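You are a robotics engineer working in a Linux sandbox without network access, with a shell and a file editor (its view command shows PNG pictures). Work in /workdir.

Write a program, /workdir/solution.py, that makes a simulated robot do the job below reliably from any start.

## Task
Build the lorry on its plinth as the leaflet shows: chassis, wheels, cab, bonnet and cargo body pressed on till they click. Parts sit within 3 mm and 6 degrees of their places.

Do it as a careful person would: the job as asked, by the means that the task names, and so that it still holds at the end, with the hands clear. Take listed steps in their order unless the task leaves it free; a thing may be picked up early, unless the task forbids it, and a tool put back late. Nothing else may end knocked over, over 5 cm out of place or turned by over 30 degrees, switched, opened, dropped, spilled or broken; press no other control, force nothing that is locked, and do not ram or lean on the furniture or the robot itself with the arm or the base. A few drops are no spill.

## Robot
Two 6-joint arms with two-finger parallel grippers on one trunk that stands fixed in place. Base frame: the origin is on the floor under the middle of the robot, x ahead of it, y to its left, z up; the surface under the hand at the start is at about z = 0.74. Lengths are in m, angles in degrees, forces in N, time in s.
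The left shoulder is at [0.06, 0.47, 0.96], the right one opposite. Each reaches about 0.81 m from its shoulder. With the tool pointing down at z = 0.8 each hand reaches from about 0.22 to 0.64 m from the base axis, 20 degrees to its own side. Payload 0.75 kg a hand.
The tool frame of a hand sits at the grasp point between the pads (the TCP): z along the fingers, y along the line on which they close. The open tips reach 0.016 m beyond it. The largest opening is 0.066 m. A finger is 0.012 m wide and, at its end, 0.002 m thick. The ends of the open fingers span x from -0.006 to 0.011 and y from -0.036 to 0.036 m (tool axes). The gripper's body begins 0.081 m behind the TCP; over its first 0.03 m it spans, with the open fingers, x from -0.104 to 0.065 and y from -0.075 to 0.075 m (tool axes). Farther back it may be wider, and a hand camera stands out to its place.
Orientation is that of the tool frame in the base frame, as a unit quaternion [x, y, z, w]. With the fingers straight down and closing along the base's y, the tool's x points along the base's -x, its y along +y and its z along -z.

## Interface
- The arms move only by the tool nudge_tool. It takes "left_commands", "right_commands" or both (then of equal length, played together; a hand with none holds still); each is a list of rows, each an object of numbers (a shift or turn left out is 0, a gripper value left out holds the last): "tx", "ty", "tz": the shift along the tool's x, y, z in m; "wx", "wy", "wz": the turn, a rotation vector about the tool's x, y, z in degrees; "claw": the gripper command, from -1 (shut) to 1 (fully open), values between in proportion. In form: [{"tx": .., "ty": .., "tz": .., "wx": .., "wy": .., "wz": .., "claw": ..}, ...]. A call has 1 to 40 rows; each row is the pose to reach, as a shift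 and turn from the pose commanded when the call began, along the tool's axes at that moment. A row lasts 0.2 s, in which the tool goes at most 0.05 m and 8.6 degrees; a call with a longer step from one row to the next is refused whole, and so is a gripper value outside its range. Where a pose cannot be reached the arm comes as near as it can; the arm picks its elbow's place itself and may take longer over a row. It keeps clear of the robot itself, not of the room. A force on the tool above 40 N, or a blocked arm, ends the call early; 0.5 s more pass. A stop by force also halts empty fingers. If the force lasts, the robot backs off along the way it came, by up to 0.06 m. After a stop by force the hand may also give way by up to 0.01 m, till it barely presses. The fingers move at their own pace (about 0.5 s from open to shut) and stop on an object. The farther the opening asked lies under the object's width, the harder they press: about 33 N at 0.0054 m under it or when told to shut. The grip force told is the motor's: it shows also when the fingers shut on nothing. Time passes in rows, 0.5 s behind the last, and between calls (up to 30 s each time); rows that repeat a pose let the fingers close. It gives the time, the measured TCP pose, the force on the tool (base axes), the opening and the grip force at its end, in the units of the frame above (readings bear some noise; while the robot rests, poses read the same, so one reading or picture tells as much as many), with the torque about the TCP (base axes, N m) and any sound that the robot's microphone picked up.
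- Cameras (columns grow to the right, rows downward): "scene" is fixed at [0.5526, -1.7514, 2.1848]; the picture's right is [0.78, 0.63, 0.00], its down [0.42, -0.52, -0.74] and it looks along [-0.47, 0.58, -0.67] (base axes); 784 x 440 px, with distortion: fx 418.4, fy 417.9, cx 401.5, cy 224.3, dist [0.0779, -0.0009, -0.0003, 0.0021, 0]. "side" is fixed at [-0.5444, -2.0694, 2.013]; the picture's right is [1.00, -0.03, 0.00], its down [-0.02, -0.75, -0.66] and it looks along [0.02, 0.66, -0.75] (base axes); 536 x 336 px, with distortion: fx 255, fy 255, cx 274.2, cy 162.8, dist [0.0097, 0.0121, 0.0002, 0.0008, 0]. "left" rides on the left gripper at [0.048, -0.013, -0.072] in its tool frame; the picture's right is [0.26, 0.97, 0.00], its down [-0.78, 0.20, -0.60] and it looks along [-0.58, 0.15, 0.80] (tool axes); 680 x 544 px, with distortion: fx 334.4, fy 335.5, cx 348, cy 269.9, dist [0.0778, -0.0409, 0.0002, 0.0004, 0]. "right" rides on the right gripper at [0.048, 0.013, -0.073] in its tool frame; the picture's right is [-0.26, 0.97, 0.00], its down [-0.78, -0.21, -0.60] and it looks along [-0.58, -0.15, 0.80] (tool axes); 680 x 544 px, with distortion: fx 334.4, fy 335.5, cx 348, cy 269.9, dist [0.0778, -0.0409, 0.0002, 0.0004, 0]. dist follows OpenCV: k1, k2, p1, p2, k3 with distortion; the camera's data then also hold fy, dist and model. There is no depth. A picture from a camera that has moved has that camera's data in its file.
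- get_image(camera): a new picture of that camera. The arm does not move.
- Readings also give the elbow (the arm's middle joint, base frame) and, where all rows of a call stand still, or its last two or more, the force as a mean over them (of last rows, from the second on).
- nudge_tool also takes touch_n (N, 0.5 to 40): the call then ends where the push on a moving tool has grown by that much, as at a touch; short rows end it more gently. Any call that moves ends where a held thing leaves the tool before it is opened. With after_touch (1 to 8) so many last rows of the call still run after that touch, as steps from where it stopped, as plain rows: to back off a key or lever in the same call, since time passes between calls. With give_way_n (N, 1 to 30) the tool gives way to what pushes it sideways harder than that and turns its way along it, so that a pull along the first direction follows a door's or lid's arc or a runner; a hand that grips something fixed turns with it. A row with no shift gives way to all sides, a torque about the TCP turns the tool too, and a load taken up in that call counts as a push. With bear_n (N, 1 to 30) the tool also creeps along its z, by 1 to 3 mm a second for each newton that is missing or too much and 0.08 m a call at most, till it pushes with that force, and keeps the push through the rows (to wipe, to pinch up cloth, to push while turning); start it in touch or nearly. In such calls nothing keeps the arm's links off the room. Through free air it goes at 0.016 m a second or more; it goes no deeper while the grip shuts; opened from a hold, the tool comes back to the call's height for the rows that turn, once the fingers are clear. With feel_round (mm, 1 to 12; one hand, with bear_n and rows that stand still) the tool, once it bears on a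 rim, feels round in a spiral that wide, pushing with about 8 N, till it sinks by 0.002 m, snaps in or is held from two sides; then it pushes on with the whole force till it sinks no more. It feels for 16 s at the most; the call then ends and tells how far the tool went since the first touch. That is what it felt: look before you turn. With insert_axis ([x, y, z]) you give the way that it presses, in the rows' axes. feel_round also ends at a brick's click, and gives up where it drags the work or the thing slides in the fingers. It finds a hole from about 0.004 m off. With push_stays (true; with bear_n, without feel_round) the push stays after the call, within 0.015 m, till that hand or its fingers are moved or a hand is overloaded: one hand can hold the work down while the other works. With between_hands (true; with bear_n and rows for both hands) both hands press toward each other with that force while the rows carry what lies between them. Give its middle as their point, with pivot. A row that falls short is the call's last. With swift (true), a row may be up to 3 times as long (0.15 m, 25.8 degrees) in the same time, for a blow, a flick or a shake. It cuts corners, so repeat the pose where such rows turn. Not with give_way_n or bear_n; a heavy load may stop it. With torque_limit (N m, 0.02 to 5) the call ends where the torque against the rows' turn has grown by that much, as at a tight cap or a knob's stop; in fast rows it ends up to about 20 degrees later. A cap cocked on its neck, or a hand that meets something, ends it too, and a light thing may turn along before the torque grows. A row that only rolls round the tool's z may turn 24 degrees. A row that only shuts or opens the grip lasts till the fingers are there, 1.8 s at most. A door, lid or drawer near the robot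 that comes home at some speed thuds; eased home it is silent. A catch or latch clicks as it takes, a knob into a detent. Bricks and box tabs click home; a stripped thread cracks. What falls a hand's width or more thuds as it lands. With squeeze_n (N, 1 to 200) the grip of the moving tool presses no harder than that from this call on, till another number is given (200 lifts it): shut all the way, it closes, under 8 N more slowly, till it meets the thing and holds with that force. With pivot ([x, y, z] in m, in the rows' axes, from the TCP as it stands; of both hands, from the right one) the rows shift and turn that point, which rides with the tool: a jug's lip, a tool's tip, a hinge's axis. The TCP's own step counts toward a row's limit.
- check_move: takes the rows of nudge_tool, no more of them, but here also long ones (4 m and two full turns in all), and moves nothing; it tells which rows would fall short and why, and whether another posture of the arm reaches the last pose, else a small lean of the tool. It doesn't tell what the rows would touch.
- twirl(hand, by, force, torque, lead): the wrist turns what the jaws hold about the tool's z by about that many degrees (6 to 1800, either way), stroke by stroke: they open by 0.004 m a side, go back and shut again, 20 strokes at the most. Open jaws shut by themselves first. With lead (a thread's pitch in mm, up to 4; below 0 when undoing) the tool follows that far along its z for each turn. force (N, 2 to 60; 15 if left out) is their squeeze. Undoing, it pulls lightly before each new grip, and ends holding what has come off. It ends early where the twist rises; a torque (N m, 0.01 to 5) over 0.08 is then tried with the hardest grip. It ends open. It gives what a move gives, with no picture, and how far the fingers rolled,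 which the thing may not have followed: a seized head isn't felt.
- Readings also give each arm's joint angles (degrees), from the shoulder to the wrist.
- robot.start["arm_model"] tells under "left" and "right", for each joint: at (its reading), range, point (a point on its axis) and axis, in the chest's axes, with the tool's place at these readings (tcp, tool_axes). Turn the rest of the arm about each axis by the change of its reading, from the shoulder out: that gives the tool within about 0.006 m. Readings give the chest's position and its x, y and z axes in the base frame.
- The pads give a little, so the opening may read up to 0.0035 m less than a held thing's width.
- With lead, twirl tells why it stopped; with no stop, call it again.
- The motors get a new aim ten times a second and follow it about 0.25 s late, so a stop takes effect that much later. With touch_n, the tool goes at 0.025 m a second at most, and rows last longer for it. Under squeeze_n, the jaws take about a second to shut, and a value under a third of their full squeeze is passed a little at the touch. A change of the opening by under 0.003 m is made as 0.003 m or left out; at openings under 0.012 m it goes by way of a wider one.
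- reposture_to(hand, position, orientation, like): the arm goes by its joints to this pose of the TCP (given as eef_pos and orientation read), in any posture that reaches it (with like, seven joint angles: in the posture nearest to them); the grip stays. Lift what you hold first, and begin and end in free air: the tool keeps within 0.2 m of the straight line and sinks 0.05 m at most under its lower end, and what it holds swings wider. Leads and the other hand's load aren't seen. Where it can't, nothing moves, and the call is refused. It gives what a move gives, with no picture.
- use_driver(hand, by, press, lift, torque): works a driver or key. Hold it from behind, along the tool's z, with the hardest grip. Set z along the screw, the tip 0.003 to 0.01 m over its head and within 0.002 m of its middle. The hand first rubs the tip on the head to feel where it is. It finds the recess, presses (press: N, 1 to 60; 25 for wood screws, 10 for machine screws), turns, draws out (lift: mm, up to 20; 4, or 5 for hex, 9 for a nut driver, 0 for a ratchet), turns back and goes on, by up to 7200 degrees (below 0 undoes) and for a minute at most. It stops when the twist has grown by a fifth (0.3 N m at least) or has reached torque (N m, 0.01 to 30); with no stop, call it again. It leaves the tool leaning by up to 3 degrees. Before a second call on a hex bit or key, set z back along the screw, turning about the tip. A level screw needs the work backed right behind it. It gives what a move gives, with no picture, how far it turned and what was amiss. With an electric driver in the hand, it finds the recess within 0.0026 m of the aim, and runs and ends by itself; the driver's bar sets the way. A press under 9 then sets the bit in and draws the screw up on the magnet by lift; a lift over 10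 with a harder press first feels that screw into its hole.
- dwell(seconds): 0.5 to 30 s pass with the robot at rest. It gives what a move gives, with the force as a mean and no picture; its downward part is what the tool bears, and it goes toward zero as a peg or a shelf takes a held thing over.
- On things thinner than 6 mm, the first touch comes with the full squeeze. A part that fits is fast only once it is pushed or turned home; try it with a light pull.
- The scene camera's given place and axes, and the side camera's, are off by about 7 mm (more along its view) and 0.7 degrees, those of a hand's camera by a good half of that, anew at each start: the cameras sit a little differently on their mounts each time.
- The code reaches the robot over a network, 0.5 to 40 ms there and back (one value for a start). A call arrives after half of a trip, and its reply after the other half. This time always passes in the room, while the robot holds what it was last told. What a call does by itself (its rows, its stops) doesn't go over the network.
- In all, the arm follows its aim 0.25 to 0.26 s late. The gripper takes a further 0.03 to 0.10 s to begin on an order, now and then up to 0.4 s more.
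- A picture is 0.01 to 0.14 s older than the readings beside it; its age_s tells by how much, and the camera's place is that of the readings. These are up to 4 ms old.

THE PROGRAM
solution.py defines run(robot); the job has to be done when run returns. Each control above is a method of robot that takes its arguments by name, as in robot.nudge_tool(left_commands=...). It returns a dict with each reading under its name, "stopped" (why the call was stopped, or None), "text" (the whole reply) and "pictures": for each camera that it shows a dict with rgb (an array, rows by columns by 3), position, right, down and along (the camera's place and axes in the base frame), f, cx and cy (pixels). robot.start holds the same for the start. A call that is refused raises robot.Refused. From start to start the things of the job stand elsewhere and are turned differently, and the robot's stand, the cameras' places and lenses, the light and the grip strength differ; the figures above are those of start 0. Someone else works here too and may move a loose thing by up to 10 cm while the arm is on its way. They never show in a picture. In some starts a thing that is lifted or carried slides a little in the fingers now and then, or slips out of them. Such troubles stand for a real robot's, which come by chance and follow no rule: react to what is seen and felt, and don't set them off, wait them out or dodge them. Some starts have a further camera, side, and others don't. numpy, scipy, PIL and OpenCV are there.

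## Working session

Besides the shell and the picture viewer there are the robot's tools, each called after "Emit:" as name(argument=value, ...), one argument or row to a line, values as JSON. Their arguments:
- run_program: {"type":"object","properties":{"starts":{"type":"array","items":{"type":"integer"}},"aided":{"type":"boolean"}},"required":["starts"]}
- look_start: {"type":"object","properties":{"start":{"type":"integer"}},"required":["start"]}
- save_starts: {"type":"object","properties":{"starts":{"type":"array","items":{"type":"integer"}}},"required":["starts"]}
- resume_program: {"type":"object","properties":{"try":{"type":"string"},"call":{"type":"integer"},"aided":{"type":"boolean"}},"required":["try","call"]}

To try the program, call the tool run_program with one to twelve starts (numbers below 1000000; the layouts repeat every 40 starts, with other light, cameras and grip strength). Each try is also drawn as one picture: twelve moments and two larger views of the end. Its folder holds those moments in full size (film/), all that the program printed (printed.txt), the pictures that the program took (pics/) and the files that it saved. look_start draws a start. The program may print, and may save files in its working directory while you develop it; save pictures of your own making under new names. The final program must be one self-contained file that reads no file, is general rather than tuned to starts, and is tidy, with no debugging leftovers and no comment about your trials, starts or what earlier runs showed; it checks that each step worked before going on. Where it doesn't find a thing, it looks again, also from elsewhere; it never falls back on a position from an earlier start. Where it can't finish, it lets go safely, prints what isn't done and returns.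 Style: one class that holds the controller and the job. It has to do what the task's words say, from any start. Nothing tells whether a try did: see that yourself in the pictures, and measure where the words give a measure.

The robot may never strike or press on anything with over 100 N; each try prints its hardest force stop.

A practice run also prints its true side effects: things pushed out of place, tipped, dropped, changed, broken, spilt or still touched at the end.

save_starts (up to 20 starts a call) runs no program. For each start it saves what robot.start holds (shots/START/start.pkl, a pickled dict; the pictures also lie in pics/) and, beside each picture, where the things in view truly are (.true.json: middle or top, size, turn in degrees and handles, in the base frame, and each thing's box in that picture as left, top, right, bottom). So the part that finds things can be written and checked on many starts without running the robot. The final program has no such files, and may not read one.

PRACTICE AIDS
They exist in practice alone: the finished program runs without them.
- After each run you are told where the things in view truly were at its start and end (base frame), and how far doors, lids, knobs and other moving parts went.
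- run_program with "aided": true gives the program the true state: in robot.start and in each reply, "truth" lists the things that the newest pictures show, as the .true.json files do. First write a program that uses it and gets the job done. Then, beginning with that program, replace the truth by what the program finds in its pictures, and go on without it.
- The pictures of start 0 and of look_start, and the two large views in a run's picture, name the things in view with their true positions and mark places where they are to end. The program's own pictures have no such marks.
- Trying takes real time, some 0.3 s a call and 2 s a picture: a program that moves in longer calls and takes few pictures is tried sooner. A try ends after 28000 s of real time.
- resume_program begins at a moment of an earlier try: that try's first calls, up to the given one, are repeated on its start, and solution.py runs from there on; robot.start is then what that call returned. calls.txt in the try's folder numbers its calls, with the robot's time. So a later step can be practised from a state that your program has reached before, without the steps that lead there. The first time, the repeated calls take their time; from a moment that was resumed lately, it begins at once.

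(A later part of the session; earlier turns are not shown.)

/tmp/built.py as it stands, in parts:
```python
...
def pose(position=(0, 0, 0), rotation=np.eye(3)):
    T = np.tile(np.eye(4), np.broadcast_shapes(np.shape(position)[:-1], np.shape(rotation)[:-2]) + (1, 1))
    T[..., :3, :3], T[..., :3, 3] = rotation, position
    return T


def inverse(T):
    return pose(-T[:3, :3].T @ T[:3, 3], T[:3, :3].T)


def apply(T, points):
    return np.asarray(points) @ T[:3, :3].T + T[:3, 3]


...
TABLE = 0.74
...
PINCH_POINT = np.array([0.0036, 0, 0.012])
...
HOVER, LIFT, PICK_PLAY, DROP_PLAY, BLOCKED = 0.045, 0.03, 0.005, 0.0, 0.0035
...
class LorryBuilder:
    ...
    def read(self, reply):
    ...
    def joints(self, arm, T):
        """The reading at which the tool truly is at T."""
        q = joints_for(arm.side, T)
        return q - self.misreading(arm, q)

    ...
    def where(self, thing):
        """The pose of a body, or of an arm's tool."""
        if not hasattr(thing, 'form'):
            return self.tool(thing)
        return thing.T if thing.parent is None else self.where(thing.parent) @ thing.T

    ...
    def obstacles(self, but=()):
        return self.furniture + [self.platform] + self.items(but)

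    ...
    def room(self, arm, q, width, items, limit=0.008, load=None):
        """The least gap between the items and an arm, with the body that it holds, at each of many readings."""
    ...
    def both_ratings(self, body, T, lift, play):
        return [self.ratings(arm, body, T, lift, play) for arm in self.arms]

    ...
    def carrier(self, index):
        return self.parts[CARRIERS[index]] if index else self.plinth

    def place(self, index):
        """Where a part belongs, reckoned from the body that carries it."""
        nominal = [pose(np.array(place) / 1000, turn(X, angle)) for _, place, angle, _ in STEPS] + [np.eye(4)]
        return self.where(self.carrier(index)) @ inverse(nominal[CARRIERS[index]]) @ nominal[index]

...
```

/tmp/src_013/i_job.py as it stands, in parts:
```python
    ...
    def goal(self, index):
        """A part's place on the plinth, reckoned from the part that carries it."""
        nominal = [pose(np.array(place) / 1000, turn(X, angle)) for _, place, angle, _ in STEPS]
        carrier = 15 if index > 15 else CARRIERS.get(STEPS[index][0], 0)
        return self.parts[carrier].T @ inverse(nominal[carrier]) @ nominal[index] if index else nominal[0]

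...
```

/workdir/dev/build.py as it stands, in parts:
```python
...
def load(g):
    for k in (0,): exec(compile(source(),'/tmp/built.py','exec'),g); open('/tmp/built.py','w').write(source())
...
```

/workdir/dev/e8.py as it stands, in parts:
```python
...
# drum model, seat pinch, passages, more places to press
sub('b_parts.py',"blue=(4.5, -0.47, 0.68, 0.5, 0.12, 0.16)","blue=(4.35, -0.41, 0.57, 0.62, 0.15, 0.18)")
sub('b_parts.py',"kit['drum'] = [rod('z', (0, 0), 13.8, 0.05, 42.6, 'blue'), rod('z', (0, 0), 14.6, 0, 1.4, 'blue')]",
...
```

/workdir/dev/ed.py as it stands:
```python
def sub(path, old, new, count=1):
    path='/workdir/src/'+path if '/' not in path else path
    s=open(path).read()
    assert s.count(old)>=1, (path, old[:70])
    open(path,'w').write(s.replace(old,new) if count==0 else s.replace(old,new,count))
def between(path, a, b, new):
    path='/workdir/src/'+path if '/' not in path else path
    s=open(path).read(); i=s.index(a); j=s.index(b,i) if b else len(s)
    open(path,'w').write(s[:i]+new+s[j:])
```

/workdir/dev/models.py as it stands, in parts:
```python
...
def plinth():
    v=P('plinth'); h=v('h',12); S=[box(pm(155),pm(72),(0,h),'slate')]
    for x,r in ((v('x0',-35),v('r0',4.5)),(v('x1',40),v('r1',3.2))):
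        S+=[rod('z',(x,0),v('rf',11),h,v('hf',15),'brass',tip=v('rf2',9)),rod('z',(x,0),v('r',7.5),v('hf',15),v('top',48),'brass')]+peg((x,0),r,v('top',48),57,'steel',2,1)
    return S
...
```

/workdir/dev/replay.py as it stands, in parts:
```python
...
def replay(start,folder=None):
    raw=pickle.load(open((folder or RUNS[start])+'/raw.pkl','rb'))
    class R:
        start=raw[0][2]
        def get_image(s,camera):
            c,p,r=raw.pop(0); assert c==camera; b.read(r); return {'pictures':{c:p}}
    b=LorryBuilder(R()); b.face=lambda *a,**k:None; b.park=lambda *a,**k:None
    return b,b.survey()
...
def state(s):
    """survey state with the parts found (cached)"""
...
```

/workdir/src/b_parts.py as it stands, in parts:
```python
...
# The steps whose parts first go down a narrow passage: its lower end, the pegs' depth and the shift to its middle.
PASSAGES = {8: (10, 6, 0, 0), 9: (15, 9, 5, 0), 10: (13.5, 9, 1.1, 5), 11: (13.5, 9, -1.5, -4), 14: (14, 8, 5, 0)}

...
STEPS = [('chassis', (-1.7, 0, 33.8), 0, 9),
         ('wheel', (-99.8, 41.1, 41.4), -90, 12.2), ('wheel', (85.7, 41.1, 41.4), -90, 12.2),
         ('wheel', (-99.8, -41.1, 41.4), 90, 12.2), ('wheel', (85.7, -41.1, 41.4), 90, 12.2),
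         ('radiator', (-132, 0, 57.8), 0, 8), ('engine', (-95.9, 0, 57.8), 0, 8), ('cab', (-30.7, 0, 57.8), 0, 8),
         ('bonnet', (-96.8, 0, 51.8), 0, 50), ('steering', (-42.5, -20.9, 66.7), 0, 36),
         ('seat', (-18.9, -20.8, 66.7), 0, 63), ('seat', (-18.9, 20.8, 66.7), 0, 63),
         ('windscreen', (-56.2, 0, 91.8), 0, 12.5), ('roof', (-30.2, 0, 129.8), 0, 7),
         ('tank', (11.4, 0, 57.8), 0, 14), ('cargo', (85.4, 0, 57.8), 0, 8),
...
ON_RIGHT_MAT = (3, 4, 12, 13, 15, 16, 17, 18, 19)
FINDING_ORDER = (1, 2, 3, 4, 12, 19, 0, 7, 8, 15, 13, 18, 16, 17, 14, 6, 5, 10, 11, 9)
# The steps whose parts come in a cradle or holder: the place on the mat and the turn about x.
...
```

View /tmp/a.png

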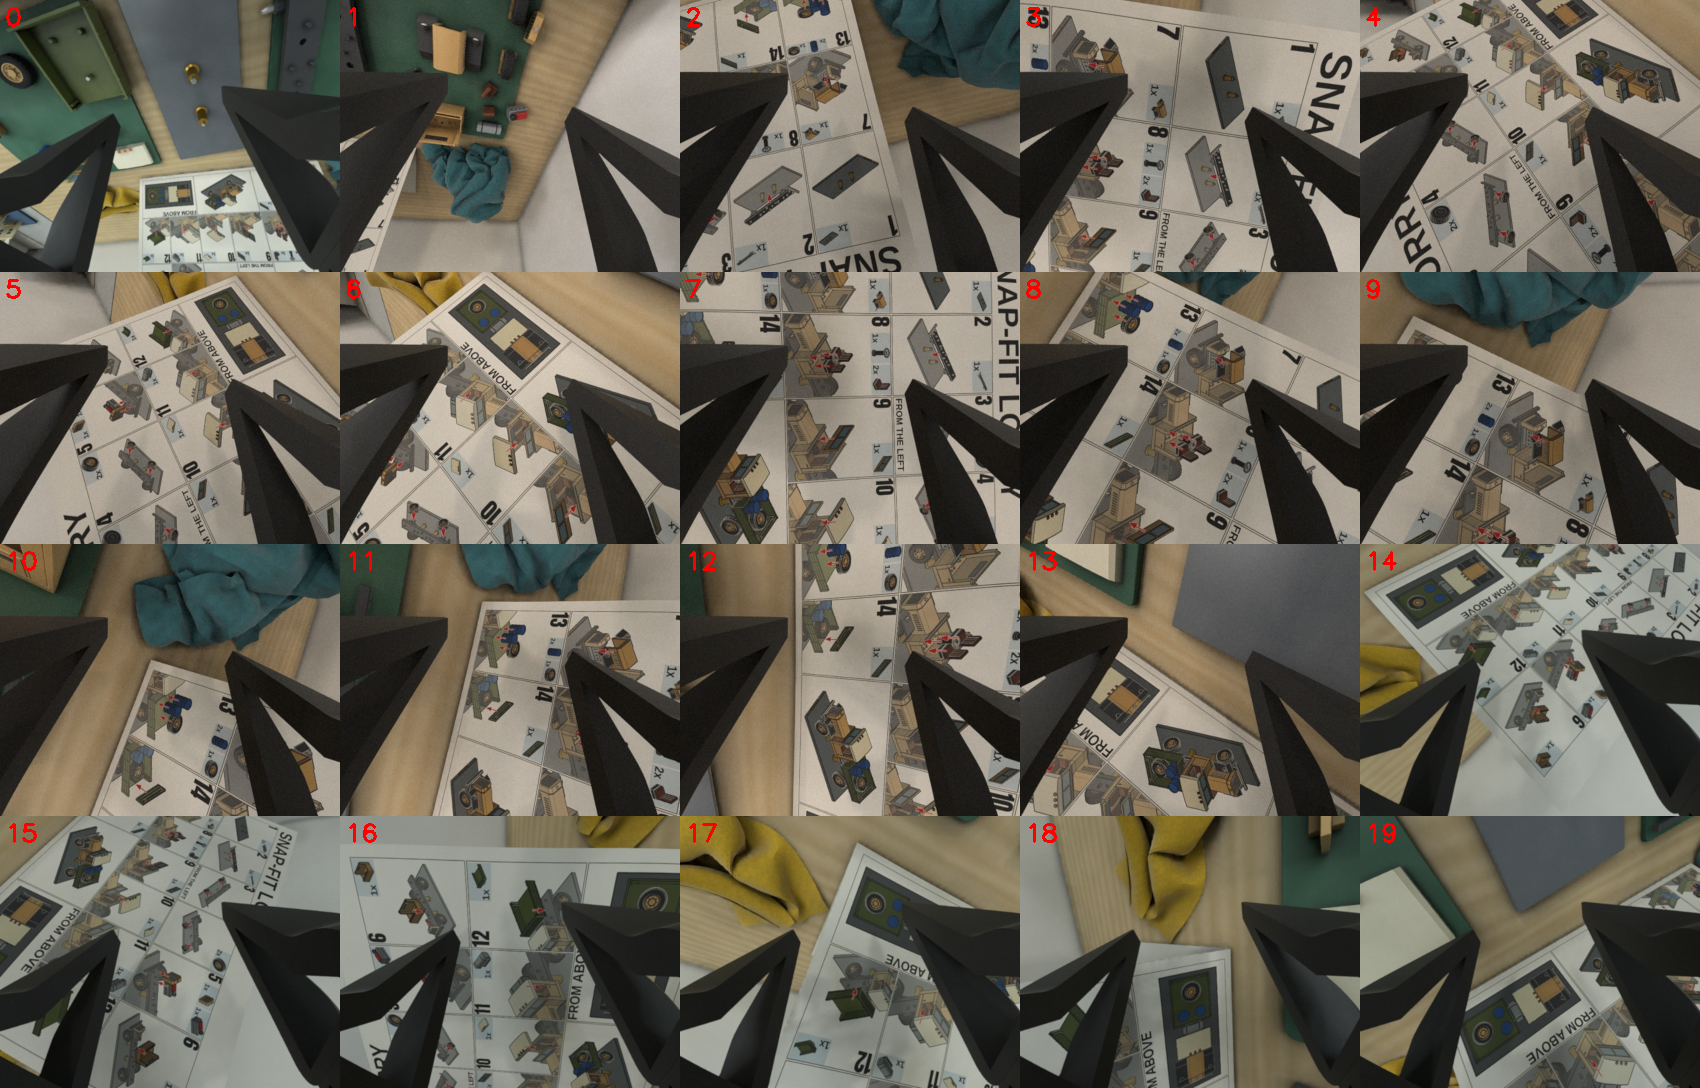

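```bash
cd /workdir; sed -n 1,184p src/d_arm.py; cat dev/replay.py
```

```text
# ---------------------------------------------------------------- the arm (side 1 is the left one; degrees)

TABLE = 0.74
UPPER_ARM, FOREARM, HAND, CRANK = 0.30594, 0.3, 0.1997, 11.31
JOINT_LOW, JOINT_HIGH = np.array([-100, -95, 22, -140, 9, -170]), np.array([120, 68, 165, 140, 122, 170])
JOINT_ZERO = np.array([0, 0.09, -0.11, 0, 0.04, -0.06])
FULL_OPENING, SHUT = 0.066, 0.0008
PINCH_POINT = np.array([0.0036, 0, 0.012])
# Points well within a finger's pad, of which one at least has to lie on what it pinches.
PAD = np.array([PINCH_POINT, (0.0006, 0, 0.0137), (0.0066, 0, 0.0137)])
TIP_CORNERS = np.array([[x, y, 0.0157] for x in (-0.0014, 0.0086) for y in (-0.002, 0.002)])
TIP = TIP_CORNERS.mean(0)
# How far each joint gives under load, in degrees per N m.
COMPLIANCE = np.array([0.39, 0.145, 0.18, 0.8, 0.32, 4.5])
# The share of its aim's lead that a joint makes up in one call while it sticks.
CREEPING = np.array([0.045, 0.025, 0.08, 0.06, 0.06, 0.06])


def about(axis, degrees):
    """Turns about a unit axis by any array of angles."""
    K, angles = np.cross(np.eye(3), axis), np.radians(degrees)[..., None, None]
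    return np.eye(3) + np.sin(angles) * K + (1 - np.cos(angles)) * (K @ K)


def forward(side, q):
    """The tool pose for one or many sets of joint angles, with each joint's axis and a point on it."""
    q = np.asarray(q, float)
    waist = about(Z, -side * q[..., 0])
    fore = waist @ about(Y, q[..., 1] + q[..., 2])
    rolled = fore @ about(Z, -side * q[..., 3])
    tool = np.tile(np.eye(4), q.shape[:-1] + (1, 1))
    tool[..., :3, :3] = rolled @ about(Y, q[..., 4]) @ about(Z, -side * q[..., 5])
    shoulder = np.zeros(q.shape[:-1] + (3,)) + [0.06, 0.47 * side, 0.96]
    elbow = shoulder + (waist @ about(Y, q[..., 1] + CRANK))[..., 2] * UPPER_ARM
    wrist = elbow + fore[..., 2] * FOREARM
    tool[..., :3, 3] = wrist + tool[..., :3, 2] * HAND
    axes = [-side * waist[..., 2], waist[..., 1], waist[..., 1],
            -side * fore[..., 2], rolled[..., 1], -side * tool[..., :3, 2]]
    points = [shoulder, shoulder, elbow, wrist, wrist, wrist]
    return Record(tool=tool, axes=np.stack(axes, -2), points=np.stack(points, -2))


def joints_for(side, T):
    """Joint angles for one or many tool poses; out of reach, the elbow comes out straight."""
    wrist = T[..., :3, 3] - T[..., :3, 2] * HAND - [0.06, 0.47 * side, 0.96]
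    cosine = ((wrist ** 2).sum(-1) - UPPER_ARM ** 2 - FOREARM ** 2) / (2 * UPPER_ARM * FOREARM)
    bend = np.arccos(np.clip(cosine, -1, 1))
    waist = np.degrees(np.arctan2(wrist[..., 1], wrist[..., 0]))
    lift = np.degrees(np.arctan2(np.hypot(wrist[..., 0], wrist[..., 1]), wrist[..., 2])
                      - np.arctan2(FOREARM * np.sin(bend), UPPER_ARM + FOREARM * np.cos(bend)))
    M = np.swapaxes(about(Z, waist) @ about(Y, lift + np.degrees(bend)), -1, -2) @ T[..., :3, :3]
    roll, pitch, spin = np.degrees([np.arctan2(M[..., 1, 2], M[..., 0, 2]), np.arccos(np.clip(M[..., 2, 2], -1, 1)),
                                    np.arctan2(M[..., 2, 1], -M[..., 2, 0])])
    return np.stack([-side * waist, lift - CRANK, np.degrees(bend) + CRANK, -side * roll, pitch, -side * spin], -1)


def point_rates(side, q, point):
    """How far a point in the tool's axes moves, and how far the tool turns, for a degree of each joint."""
    chain = forward(side, q)
    return np.radians(np.c_[np.cross(chain.axes, apply(chain.tool, point) - chain.points), chain.axes].T)


def fused(side, T, angles):
    """The joint angles that best fit a rounded tool pose and rounded joint readings."""
    q = joints_for(side, T)
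    rates = point_rates(side, q, np.zeros(3)) * np.repeat([1000, 50], 3)[:, None]
    return q + np.linalg.solve(rates.T @ rates + np.eye(6), np.clip(angles - q, -0.3, 0.3))


def joint_room(q):
    return np.minimum(q - JOINT_LOW, JOINT_HIGH - q).min(-1)


def gravity_load(side, q):
    """The weight of the arm as a torque on each joint, per unit of the tool's reach."""
    chain = forward(side, q)
    masses = np.stack([chain.points[..., 2, :], chain.points[..., 3, :], chain.tool[..., :3, 3]], -2)
    carried = np.array([[0, 0, 0], [1.5, 1.2, 0.6], [0, 1.2, 0.6], [0, 0, 3], [0, 0, 3], [0, 0, 0]])
    levers = carried @ masses - carried.sum(1)[:, None] * chain.points
    return (np.cross(levers, -Z) * chain.axes).sum(-1)


def give(side, q, force, point):
    """How far the joints give when a point in the tool's axes pushes with a force."""
    chain = forward(side, q)
    levers = (chain.tool @ np.r_[point, 1])[..., None, :3] - chain.points
    return (np.cross(levers, force) * chain.axes).sum(-1) * COMPLIANCE


def downward_turns():
    """Tool orientations of all spins that lean by up to 50 degrees from straight down."""
    leans = [turn(Z, heading) @ turn(Y, 180 - lean)
             for lean in range(0, 51, 10) for heading in range(0, 360, 20 if lean else 360)]
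    return (np.array(leans)[:, None] @ about(Z, np.arange(0, 360, 22.5))).reshape(-1, 3, 3)


def offering_poses():
    """Tool poses in the air between the arms, in which one hand may hold a part out to the other."""
    turns = [Rotation.align_vectors([way], [Z])[0].as_matrix() for way in DIRECTIONS[DIRECTIONS[:, 2] < 0.2]]
    turns = (np.array(turns)[:, None] @ about(Z, np.arange(0, 360, 22.5))).reshape(-1, 3, 3)
    places = [(x, y, z) for x in (0.3, 0.36, 0.42) for y in (-0.12, -0.06, 0, 0.08, 0.18) for z in (0.86, 0.92, 0.98)]
    return pose(np.array(places)[:, None], turns).reshape(-1, 4, 4)


def shortlist(tools, costs, count):
    """The indices of the cheapest few tool poses that differ clearly from each other."""
    kept, left = [], np.argsort(costs)[:np.isfinite(costs).sum()]
    while len(left) and len(kept) < count:
        kept.append(left[0])
        left = left[np.linalg.norm((tools[left] - tools[left[0]]) * [1, 1, 1, 50], axis=(1, 2)) > 0.5]
    return np.array(kept, int)


def opening_for(width, play):
    return float(np.clip(width + 2 * play, 0.013, FULL_OPENING))


def camera_mount(side):
    """A hand camera's pose in its tool's axes."""
    axes = np.array([[0.257 * side, 0.9665, 0], [-0.775, 0.206 * side, -0.597], [-0.577, 0.153 * side, 0.802]])
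    u, _, v = np.linalg.svd(axes.T)
    return pose((0.0477, -0.0125 * side, -0.0725), u @ v)


def finger_solids():
    """One finger, with y counted outward from its tip's inner face."""
    cuts = [((-1.4, 8.6), (-0.1, 1.9), 15.7), ((-19.1, 17.9), (5, 23.3), -32), ((-26, 24.5), (6.5, 26), -41),
            ((-27, 27.5), (7, 26.5), -48), ((-24, 23), (7.5, 26.5), -55), ((-24, 23), (7.5, 26.5), -78)]
    rings = [box(x, y, (z, z), 'finger')[0] for x, y, z in cuts]
    return [(a, b, 'finger') for a, b in zip(rings, rings[1:])]


def hand_solids():
    """Rail, motor, housing, camera and wrist."""
    return [box((-27, 25), span(78), (-101, -77), 'finger'), box((-40, 20), span(22), (-135, -101), 'finger'),
            box((-112, -40), span(23), (-138, -95), 'finger'), box((36, 68), span(26), (-93, -77), 'finger'),
            box((50, 68), span(26), (-77, -62), 'finger'), box(span(38), span(38), (-215, -135), 'finger')]


def skin(solids, spacing):
    """Points all over the faces of four-sided solids, in metres."""
    points = []
    for a, b, _ in solids:
        sizes = [max(np.linalg.norm(r[j] - r[0]) for r in (a, b)) for j in (1, 3)] + [np.linalg.norm(b[0] - a[0])]
        grid = np.stack(np.meshgrid(*[np.linspace(0, 1, int(size / spacing) + 2) for size in sizes]), -1).reshape(-1, 3)
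        u, v, w = grid[(grid % 1 == 0).any(1)].T[..., None]
        low, high = (r[0] + u * (r[1] - r[0]) + v * (r[3] - r[0]) for r in (a, b))
        points.append(low + w * (high - low))
    points = np.vstack(points) / 1000
    return points[cKDTree(points).indices]


def clearance(items, poses, points, radii, limit):
    """For balls that take each of many poses, the least gap to the (shape, pose) items, up to limit."""
    least, count = np.full(len(poses), limit), -(-len(points) // 40)
    picks = np.resize(np.arange(len(points)), (count, min(40, len(points))))
    points, radii = points[picks], np.broadcast_to(radii, len(points))[picks]
    middles = (points.min(1) + points.max(1)) / 2
    reaches = (np.linalg.norm(points - middles[:, None], axis=2) + radii).max(1)[:, None] + limit
    for form, T in items:
        relative = inverse(T) @ poses
        local = middles @ np.swapaxes(relative[:, :3, :3], 1, 2) + relative[:, None, :3, 3]
        near = ((local + reaches > form.low) & (local - reaches < form.high)).all(2)
        k, group = np.nonzero(near & (least[:, None] > -0.01))
        if not len(k):
            continue
        local = (points[group] @ np.swapaxes(relative[k, :3, :3], 1, 2) + relative[k, None, :3, 3]).reshape(-1, 3)
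        k, radius = np.repeat(k, picks.shape[1]), radii[group].ravel()
        near = ((local > form.low - limit - radii.max()) & (local < form.high + limit + radii.max())).all(1)
        k, radius, local = k[near], radius[near], local[near]
        for planes, low, high in zip(form.planes, form.lows, form.highs) if len(k) else ():
            near = ((local > low - limit - radius.max()) & (local < high + limit + radius.max())).all(1)
            np.minimum.at(least, k[near], (local[near] @ planes[:, :3].T - planes[:, 3]).max(1) - radius[near])
    return least


def sights_along(along, distance):
    """Ways to look at a point, each a direction, a distance and a cost, that come near the one that is wanted."""
    along = unit(along)
    leaning = [turn(axis, lean) @ along for axis in (X, Y, X + Y, X - Y) for lean in (-30, -15, 15, 30)]
    return [(direction, distance * scale, (1 - direction @ along) * 2500 + abs(scale - 1) * 300)
            for direction in leaning + [along] for scale in (1, 0.8, 1.25, 1.6)]
"""offline: rebuild the survey state from a run's raw.pkl"""
import pickle,glob,os,sys,time
sys.path.insert(0,'/workdir/dev')
import build; build.load(globals())
from truth import truth
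np.set_printoptions(precision=2,suppress=True,linewidth=200)
RUNS={int(d.split('start')[1]):d for d in sorted(glob.glob('/workdir/runs/009_start*')+glob.glob('/workdir/runs/01[0-3]_start*')) if os.path.exists(d+'/raw.pkl')}
def replay(start,folder=None):
    raw=pickle.load(open((folder or RUNS[start])+'/raw.pkl','rb'))
    class R:
        start=raw[0][2]
        def get_image(s,camera):
            c,p,r=raw.pop(0); assert c==camera; b.read(r); return {'pictures':{c:p}}
    b=LorryBuilder(R()); b.face=lambda *a,**k:None; b.park=lambda *a,**k:None
    return b,b.survey()
def overlay(b,view,scale=1,only=None,crop=None):
    items,owners=b.scene(view)
    im=cv2.resize(np.clip(view.rgb,0,255).astype(np.uint8),None,fx=scale,fy=scale,interpolation=cv2.INTER_CUBIC)
    ch=[i for i,o in enumerate(owners) if o is not None and (only is None or any(o is x for x in only))]
    if ch:
        e=outline(view,items,ch,2.0)
        for u,v in (e.uv+.5)*scale-.5: cv2.circle(im,(int(round(u)),int(round(v))),0,(255,0,255),-1)
    return im
def sheet(ims,cols,name):
    h=max(i.shape[0] for i in ims); w=max(i.shape[1] for i in ims)
    ims=[cv2.copyMakeBorder(i,0,h-i.shape[0],0,w-i.shape[1],0) for i in ims]
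    ims+= [np.zeros_like(ims[0])]*(-len(ims)%cols)
    cv2.imwrite(name,np.vstack([np.hstack(ims[k:k+cols]) for k in range(0,len(ims),cols)])[...,::-1])
def crop(b,view,body,size=300,dots=True,pad=1.25):
    P=apply(inverse(b.camera(view))@b.where(body),np.vstack(body.form.corners)); uv=pixels(view,P); c=(uv.min(0)+uv.max(0))/2; h=np.ptp(uv,axis=0).max()/2*pad+4
    k=size/(2*h); M=np.array([[k,0,-k*(c[0]-h)],[0,k,-k*(c[1]-h)]]); im=cv2.warpAffine(view.rgb,M,(size,size),flags=cv2.INTER_CUBIC)
    im=(255*np.clip(im/255,0,1)**0.7).astype(np.uint8); items,owners=b.scene(view)
    if dots:
        e=outline(view,items,[i for i,o in enumerate(owners) if o is body],max(1.0,5/k))
        for u,v in e.uv@M[:,:2].T+M[:,2]: cv2.circle(im,(int(round(u)),int(round(v))),1,(255,0,255),-1)
    return im
def state(s):
    """survey state with the parts found (cached)"""
    f=f'/workdir/dev/cache/state{s}.pkl'; os.makedirs('/workdir/dev/cache',exist_ok=True)
    if not os.path.exists(f):
        b,views=replay(s); b.parts=[b.add_body(k) for k,*_ in STEPS]
        for p,T in zip(b.parts,pickle.load(open(f'/tmp/found{s}.pkl','rb'))): p.T,p.found=T,True
        pickle.dump(dict(T=[x.T for x in b.bodies],cal=[a.calibration for a in b.arms],reply=b.reply),open(f,'wb'))
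    d=pickle.load(open(f,'rb'))
    class R: start=d['reply']
    b=LorryBuilder(R())
    for k,T in zip(['left mat','right mat','plinth']+[x[0] for x in STEPS],d['T']): x=b.add_body(k); x.T,x.found=T,True
    b.mats,b.plinth,b.parts=b.bodies[:2],b.bodies[2],b.bodies[3:]
    for a,c in zip(b.arms,d['cal']): a.calibration=np.r_[c,np.zeros(24-len(c))]
    for _,T in b.furniture: T[:2,3]=b.mats[0].T[:2,3]
    return b
```

```bash
cd /workdir; python3 - <<'E'
import pickle,numpy as np,cv2
ims=pickle.load(open('/tmp/leaf.pkl','rb'))
a=cv2.resize(np.rot90(ims[7][70:270,200:450]).copy(),None,fx=3.5,fy=3.5,interpolation=cv2.INTER_CUBIC)
cv2.imwrite('/tmp/a.png',a[...,::-1])
E
```

```text
(no output)
```

View /tmp/a.png

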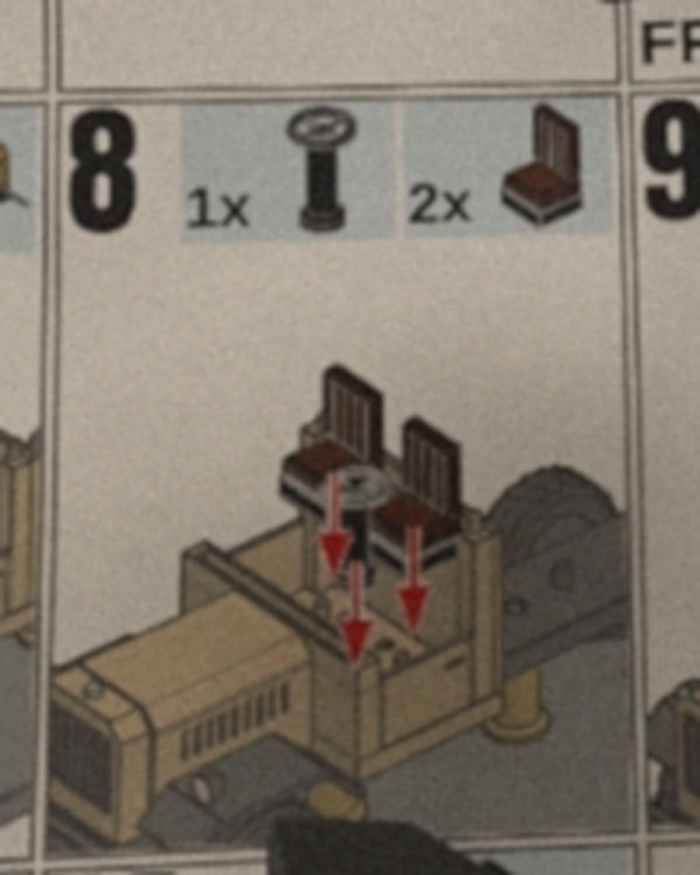

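```bash
cd /workdir; cat > /tmp/e1.py <<'E'
from ed import *
sub('b_parts.py',"PASSAGES = {8: (10, 6, 0, 0), 9: (15, 9, 5, 0), 10: (13.5, 9, 1.1, 5), 11: (13.5, 9, -1.5, -4), 14: (14, 8, 5, 0)}",
 "PASSAGES = {8: (10, 6, 0, 0), 9: (17, 9, -3, 5), 10: (17, 9, -3, -4), 11: (19, 9, 3.5, 0), 14: (14, 8, 5, 0)}")
sub('b_parts.py',"""         ('bonnet', (-96.8, 0, 51.8), 0, 50), ('steering', (-42.5, -20.9, 66.7), 0, 36),
         ('seat', (-18.9, -20.8, 66.7), 0, 63), ('seat', (-18.9, 20.8, 66.7), 0, 63),
""","""         ('bonnet', (-96.8, 0, 51.8), 0, 50), ('seat', (-18.9, -20.8, 66.7), 0, 63),
         ('seat', (-18.9, 20.8, 66.7), 0, 63), ('steering', (-42.5, -20.9, 66.7), 0, 36),
""")
sub('b_parts.py',"5, 10, 11, 9)","5, 9, 10, 11)")
E
dev/py /tmp/e1.py
cat > dev/seatgap.py <<'E'
exec(open('/workdir/dev/replay.py').read())
b=state(11); b.plinth.T=pose((float(sys.argv[1]),0.08,TABLE))
for index in (9,10,11):
    for i,p in enumerate(b.parts[:index]):
        T=b.place(i); p.parent=b.carrier(i); p.T=inverse(b.where(p.parent))@T
    body=b.parts[index]; g=body.form.grasps; goal=b.place(index); out=goal[:3,2]*(STEPS[index][3]/1000+.015)
    ends=b.both_ratings(body,goal,out,DROP_PLAY); items=b.obstacles([body]); levels=np.arange(0,0.05,0.003)
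    for arm,e in zip(b.arms,ends):
        print(index,arm.name,np.isfinite(e.costs).sum())
        for k in np.argsort(e.costs+g.costs)[:min(16,np.isfinite(e.costs).sum())]:
            rear=np.outer(levels>PASSAGES[index][0]/1000-.002,np.r_[PASSAGES[index][2:],0]/1000)
            T=goal@pose(np.outer(levels,Z)+rear)@e.twins[k]@g.tools[k]
            gaps=b.room(arm,b.joints(arm,T),g.widths[k],items,0.006)
            print('  ',k,'pinch',apply(g.tools[k],PINCH_POINT)*1e3,'z',np.round(T[0][:3,2],2),'x',np.round(T[0][:3,0],1),'cost %.1f+%.1f'%(e.costs[k],g.costs[k]),'min %.1f at %d, end %.1f'%(gaps.min()*1e3,levels[gaps.argmin()]*1e3,gaps[0]*1e3))
E
dev/py seatgap.py 0.385
```

```text
9 left 7
   238 pinch [ 2.4  0.  34. ] z [ 0.71  0.   -0.71] x [0.7 0.  0.7] cost 2.3+0.4 min 1.6 at 0, end 1.6
   239 pinch [ 2.4  0.  34. ] z [ 0.61  0.   -0.79] x [0.8 0.  0.6] cost 2.8+0.4 min 0.8 at 0, end 0.8
   212 pinch [ 2.4  0.  34. ] z [ 0.71  0.   -0.71] x [-0.7  0.  -0.7] cost 3.0+0.4 min 0.8 at 0, end 0.8
   240 pinch [ 2.4  0.  34. ] z [ 0.5   0.   -0.87] x [0.9 0.  0.5] cost 3.0+0.4 min 0.3 at 15, end 0.3
   213 pinch [ 2.4  0.  34. ] z [ 0.61  0.   -0.79] x [-0.8  0.  -0.6] cost 3.2+0.4 min 0.3 at 15, end 0.3
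   241 pinch [ 2.4  0.  34. ] z [ 0.38  0.   -0.92] x [0.9 0.  0.4] cost 3.3+0.4 min 0.0 at 0, end 0.0
   186 pinch [ 5.2  0.  36. ] z [ 0.71  0.   -0.71] x [0.7 0.  0.7] cost 3.3+0.6 min 0.4 at 15, end 0.4
9 right 6
   238 pinch [ 2.4  0.  34. ] z [ 0.71  0.   -0.71] x [0.7 0.  0.7] cost 2.7+0.4 min 1.6 at 15, end 1.6
   239 pinch [ 2.4  0.  34. ] z [ 0.61  0.   -0.79] x [0.8 0.  0.6] cost 3.2+0.4 min 0.8 at 15, end 0.8
   212 pinch [ 2.4  0.  34. ] z [ 0.71  0.   -0.71] x [-0.7  0.  -0.7] cost 3.3+0.4 min 0.8 at 15, end 0.8
   213 pinch [ 2.4  0.  34. ] z [ 0.61  0.   -0.79] x [-0.8  0.  -0.6] cost 3.7+0.4 min 0.3 at 0, end 0.3
   240 pinch [ 2.4  0.  34. ] z [ 0.5   0.   -0.87] x [0.9 0.  0.5] cost 3.7+0.4 min 0.3 at 0, end 0.3
   186 pinch [ 5.2  0.  36. ] z [ 0.71  0.   -0.71] x [0.7 0.  0.7] cost 3.7+0.6 min 0.3 at 0, end 0.3
10 left 7
   238 pinch [ 2.4  0.  34. ] z [ 0.71  0.   -0.71] x [0.7 0.  0.7] cost 2.4+0.4 min 1.6 at 0, end 1.6
   239 pinch [ 2.4  0.  34. ] z [ 0.61  0.   -0.79] x [0.8 0.  0.6] cost 2.8+0.4 min 0.8 at 0, end 0.8
   212 pinch [ 2.4  0.  34. ] z [ 0.71  0.   -0.71] x [-0.7  0.  -0.7] cost 3.0+0.4 min 0.8 at 0, end 0.8
   240 pinch [ 2.4  0.  34. ] z [ 0.5   0.   -0.87] x [0.9 0.  0.5] cost 3.1+0.4 min 0.3 at 0, end 0.3
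   213 pinch [ 2.4  0.  34. ] z [ 0.61  0.   -0.79] x [-0.8  0.  -0.6] cost 3.2+0.4 min 0.3 at 0, end 0.3
   241 pinch [ 2.4  0.  34. ] z [ 0.38  0.   -0.92] x [0.9 0.  0.4] cost 3.2+0.4 min 0.0 at 0, end 0.0
   186 pinch [ 5.2  0.  36. ] z [ 0.71  0.   -0.71] x [0.7 0.  0.7] cost 3.4+0.6 min 0.3 at 0, end 0.3
10 right 3
   238 pinch [ 2.4  0.  34. ] z [ 0.71  0.   -0.71] x [0.7 0.  0.7] cost 4.4+0.4 min 1.6 at 15, end 1.6
   212 pinch [ 2.4  0.  34. ] z [ 0.71  0.   -0.71] x [-0.7  0.  -0.7] cost 5.5+0.4 min 0.8 at 15, end 0.8
   186 pinch [ 5.2  0.  36. ] z [ 0.71  0.   -0.71] x [0.7 0.  0.7] cost 5.6+0.6 min 0.3 at 0, end 0.3
11 left 18
   50 pinch [ 0.   0.  35.5] z [ 0.26 -0.   -0.97] x [-1.  -0.  -0.3] cost 1.3+0.0 min 2.4 at 0, end 2.4
   46 pinch [ 0.   0.  35.5] z [ 0.26  0.   -0.97] x [-1.   0.  -0.3] cost 1.3+0.0 min 2.4 at 0, end 2.4
   1 pinch [ 0.   0.  35.5] z [ 0.13 -0.   -0.99] x [ 1.  -0.   0.1] cost 1.3+0.0 min 2.2 at 0, end 2.2
   95 pinch [ 0.   0.  35.5] z [ 0.13  0.   -0.99] x [1.  0.  0.1] cost 1.3+0.0 min 2.2 at 0, end 2.2
   51 pinch [ 0.   0.  35.5] z [ 0.38 -0.   -0.92] x [-0.9 -0.  -0.4] cost 1.4+0.0 min 2.3 at 0, end 2.3
   45 pinch [ 0.   0.  35.5] z [ 0.38  0.   -0.92] x [-0.9  0.  -0.4] cost 1.4+0.0 min 2.3 at 0, end 2.3
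   52 pinch [ 0.   0.  35.5] z [ 0.5  -0.   -0.87] x [-0.9 -0.  -0.5] cost 1.6+0.0 min 2.1 at 0, end 2.1
   44 pinch [ 0.   0.  35.5] z [ 0.5   0.   -0.87] x [-0.9  0.  -0.5] cost 1.6+0.0 min 2.1 at 0, end 2.1
   2 pinch [ 0.   0.  35.5] z [ 0.26 -0.   -0.97] x [ 1.  -0.   0.3] cost 2.0+0.0 min 1.3 at 0, end 1.3
   94 pinch [ 0.   0.  35.5] z [ 0.26  0.   -0.97] x [1.  0.  0.3] cost 2.0+0.0 min 1.3 at 0, end 1.3
   3 pinch [ 0.   0.  35.5] z [ 0.38 -0.   -0.92] x [ 0.9 -0.   0.4] cost 2.1+0.0 min 1.3 at 0, end 1.3
   93 pinch [ 0.   0.  35.5] z [ 0.38  0.   -0.92] x [0.9 0.  0.4] cost 2.1+0.0 min 1.3 at 0, end 1.3
   4 pinch [ 0.   0.  35.5] z [ 0.5  -0.   -0.87] x [ 0.9 -0.   0.5] cost 2.2+0.0 min 1.3 at 0, end 1.3
   92 pinch [ 0.   0.  35.5] z [ 0.5   0.   -0.87] x [0.9 0.  0.5] cost 2.2+0.0 min 1.3 at 0, end 1.3
   43 pinch [ 0.   0.  35.5] z [ 0.61  0.   -0.79] x [-0.8  0.  -0.6] cost 2.6+0.0 min 1.0 at 0, end 1.0
   53 pinch [ 0.   0.  35.5] z [ 0.61 -0.   -0.79] x [-0.8 -0.  -0.6] cost 2.6+0.0 min 1.0 at 0, end 1.0
11 right 2
   54 pinch [ 0.   0.  35.5] z [ 0.71 -0.   -0.71] x [-0.7 -0.  -0.7] cost 3.8+0.0 min 0.1 at 0, end 0.1
   42 pinch [ 0.   0.  35.5] z [ 0.71  0.   -0.71] x [-0.7  0.  -0.7] cost 3.8+0.0 min 0.1 at 0, end 0.1
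```

```bash
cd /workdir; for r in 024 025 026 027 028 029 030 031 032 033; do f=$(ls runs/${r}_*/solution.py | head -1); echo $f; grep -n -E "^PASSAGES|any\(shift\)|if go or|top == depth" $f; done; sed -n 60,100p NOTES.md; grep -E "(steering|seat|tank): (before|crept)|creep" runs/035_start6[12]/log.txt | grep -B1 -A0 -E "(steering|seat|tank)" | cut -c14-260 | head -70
```

```text
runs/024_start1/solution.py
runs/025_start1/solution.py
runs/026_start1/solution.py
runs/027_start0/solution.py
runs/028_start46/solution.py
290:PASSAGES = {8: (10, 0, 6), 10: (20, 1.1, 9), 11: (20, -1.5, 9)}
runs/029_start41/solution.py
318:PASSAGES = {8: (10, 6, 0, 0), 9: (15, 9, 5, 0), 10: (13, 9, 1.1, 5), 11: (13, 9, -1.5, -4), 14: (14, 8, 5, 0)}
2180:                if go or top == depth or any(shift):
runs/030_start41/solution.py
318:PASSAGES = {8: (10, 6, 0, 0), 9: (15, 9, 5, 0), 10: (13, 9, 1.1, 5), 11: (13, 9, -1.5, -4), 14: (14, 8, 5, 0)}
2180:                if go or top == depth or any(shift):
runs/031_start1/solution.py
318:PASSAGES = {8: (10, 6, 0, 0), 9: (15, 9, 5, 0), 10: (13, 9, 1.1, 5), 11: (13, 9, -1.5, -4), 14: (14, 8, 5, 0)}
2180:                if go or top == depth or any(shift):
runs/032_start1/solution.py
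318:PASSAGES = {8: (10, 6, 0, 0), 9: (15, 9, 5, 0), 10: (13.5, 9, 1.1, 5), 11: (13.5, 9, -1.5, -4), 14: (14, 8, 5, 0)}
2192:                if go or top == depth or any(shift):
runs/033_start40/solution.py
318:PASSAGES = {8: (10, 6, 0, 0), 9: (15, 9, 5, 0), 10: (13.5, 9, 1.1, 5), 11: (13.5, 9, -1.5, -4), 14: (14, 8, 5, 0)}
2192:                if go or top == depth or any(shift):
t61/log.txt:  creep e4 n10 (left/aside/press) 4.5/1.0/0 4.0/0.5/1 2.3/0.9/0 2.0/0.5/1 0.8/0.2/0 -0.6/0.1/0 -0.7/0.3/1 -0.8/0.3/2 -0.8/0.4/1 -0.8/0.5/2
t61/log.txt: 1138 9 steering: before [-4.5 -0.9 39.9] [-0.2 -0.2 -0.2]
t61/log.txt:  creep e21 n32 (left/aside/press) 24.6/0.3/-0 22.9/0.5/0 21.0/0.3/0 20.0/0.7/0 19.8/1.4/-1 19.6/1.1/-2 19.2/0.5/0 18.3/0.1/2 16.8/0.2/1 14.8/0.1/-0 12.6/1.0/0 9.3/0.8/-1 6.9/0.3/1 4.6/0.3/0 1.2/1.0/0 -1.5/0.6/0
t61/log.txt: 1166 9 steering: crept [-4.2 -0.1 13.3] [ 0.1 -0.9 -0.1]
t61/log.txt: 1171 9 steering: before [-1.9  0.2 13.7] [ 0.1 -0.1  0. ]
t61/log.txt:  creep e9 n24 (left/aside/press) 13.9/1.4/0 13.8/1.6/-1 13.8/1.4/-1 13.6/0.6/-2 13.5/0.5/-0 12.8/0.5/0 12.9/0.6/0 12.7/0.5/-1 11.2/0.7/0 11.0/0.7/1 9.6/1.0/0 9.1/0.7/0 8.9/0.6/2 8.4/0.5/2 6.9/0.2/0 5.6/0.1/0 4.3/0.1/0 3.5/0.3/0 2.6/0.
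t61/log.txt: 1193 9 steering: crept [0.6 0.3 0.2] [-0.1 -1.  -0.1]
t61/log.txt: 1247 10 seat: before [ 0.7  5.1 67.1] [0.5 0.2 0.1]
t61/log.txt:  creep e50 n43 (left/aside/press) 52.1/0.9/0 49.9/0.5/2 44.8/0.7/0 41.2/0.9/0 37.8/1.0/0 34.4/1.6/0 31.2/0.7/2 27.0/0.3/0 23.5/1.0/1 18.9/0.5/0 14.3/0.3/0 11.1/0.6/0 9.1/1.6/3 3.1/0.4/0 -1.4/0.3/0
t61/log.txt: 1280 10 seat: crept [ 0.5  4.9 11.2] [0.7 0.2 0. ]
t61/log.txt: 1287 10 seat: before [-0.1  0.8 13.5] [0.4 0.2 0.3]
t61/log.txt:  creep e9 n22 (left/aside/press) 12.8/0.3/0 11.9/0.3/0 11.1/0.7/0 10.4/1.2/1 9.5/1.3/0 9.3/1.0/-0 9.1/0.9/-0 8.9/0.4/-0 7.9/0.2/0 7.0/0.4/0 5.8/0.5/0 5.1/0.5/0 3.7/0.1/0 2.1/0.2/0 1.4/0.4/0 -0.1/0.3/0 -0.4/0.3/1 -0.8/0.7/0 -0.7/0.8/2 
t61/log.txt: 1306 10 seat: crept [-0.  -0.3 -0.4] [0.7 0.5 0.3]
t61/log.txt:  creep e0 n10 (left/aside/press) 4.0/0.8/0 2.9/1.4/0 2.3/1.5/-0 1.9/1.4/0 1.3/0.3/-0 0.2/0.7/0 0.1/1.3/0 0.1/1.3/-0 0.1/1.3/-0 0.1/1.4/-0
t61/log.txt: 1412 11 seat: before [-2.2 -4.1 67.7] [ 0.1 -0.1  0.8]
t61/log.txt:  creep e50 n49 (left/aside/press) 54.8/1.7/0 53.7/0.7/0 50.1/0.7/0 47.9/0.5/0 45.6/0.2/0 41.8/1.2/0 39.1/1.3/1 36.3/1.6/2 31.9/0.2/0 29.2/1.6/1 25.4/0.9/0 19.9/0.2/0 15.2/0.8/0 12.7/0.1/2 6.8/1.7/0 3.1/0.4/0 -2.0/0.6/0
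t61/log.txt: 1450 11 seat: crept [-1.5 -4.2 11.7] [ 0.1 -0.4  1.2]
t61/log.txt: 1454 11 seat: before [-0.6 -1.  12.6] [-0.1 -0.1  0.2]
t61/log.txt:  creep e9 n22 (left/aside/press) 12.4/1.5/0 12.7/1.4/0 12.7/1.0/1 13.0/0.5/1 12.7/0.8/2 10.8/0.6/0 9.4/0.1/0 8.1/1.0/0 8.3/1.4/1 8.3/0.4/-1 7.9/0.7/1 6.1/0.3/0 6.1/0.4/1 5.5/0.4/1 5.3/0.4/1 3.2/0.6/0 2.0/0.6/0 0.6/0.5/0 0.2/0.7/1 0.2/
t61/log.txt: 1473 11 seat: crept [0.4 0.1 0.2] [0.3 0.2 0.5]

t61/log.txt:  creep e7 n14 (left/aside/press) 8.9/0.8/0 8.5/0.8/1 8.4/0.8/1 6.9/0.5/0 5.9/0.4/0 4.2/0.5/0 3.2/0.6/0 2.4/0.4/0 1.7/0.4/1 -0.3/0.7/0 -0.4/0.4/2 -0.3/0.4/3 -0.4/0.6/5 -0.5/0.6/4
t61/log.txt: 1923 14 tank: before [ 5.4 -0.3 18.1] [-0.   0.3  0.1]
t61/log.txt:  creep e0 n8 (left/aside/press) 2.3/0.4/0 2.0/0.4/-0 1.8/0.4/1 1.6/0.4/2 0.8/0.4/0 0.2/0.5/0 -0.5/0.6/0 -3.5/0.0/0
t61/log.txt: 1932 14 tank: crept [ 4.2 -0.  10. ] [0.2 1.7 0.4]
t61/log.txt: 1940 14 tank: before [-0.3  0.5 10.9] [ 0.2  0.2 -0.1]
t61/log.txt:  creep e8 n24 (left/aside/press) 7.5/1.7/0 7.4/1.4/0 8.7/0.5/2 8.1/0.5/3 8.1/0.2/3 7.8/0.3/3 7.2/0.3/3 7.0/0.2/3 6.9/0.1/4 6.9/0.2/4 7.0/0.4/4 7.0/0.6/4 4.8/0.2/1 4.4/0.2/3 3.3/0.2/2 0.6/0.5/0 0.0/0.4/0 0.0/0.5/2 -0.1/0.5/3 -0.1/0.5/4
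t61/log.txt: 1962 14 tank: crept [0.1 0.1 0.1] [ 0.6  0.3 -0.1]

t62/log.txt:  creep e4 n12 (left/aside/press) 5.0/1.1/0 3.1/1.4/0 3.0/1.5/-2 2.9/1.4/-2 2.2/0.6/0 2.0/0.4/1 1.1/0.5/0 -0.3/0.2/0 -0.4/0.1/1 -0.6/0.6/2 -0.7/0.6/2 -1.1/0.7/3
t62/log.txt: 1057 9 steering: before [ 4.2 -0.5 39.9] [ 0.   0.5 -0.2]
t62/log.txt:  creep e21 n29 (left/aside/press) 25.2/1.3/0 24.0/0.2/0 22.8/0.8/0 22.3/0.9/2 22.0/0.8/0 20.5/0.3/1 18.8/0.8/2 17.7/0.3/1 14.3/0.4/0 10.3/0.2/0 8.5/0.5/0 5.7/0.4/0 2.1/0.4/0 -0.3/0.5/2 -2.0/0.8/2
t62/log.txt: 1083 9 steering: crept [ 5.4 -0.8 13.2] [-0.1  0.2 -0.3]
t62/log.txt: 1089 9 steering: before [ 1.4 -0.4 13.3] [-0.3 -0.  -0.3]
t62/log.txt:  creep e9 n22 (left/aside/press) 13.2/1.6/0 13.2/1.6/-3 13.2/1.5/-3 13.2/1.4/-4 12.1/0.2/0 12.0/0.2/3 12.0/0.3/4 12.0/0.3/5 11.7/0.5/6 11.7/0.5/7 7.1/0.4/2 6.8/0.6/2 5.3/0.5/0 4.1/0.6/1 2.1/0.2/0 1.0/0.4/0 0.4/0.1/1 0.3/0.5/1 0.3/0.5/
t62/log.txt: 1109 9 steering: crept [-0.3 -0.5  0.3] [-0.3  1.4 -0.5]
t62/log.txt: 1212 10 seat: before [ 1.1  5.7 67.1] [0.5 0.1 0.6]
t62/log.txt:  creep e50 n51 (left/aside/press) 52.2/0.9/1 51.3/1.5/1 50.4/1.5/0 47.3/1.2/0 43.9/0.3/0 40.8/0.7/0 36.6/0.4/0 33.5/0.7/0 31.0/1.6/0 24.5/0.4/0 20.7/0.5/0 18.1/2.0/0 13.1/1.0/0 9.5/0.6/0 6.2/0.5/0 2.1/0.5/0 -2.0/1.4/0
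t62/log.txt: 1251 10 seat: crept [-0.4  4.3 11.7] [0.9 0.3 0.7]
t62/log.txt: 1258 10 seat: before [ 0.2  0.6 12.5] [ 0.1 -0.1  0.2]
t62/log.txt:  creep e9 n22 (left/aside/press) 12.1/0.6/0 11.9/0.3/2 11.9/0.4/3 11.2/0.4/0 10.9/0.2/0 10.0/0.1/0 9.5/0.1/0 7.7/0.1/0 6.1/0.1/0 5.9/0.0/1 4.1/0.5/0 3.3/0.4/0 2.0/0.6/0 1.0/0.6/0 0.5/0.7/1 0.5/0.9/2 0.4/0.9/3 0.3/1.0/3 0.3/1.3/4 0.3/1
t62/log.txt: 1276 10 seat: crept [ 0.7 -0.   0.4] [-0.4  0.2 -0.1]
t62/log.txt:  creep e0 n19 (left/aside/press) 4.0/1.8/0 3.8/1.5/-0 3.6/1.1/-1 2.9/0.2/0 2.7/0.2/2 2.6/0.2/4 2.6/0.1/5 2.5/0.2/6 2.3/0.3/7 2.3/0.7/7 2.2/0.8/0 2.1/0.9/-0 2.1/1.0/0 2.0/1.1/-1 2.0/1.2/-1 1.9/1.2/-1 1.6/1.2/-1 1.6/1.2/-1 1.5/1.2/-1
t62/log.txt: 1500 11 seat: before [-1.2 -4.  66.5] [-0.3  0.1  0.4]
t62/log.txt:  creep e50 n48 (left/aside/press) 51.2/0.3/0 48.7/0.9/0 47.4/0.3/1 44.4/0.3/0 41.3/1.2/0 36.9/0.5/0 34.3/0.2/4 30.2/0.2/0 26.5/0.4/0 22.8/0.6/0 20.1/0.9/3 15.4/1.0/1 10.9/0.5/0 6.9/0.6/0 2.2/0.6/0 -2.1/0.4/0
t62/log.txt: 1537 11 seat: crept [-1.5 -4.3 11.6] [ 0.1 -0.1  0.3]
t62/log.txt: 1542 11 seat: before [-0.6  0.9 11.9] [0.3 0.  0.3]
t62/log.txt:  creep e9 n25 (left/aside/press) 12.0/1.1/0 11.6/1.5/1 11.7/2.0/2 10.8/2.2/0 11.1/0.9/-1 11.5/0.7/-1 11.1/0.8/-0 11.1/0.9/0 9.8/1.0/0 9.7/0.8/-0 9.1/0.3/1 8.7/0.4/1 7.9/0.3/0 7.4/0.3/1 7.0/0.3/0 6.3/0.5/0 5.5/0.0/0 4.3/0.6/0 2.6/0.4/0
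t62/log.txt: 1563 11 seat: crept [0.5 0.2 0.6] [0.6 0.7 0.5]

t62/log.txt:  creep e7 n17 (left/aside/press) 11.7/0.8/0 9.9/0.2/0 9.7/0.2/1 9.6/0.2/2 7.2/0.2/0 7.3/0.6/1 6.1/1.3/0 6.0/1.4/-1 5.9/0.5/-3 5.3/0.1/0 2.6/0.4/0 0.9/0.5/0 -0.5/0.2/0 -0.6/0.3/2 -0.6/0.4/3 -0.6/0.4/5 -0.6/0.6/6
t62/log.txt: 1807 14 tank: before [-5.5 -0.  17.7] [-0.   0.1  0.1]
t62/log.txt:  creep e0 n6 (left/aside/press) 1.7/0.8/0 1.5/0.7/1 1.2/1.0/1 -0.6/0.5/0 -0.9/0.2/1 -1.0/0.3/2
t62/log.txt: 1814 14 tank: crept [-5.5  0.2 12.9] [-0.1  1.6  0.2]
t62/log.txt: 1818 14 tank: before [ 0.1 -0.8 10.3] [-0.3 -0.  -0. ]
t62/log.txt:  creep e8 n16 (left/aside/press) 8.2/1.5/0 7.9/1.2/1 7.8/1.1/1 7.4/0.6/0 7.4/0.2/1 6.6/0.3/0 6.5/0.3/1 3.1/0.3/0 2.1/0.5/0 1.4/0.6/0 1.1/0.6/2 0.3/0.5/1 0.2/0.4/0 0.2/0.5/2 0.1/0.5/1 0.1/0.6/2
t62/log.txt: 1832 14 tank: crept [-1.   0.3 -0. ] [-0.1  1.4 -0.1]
```

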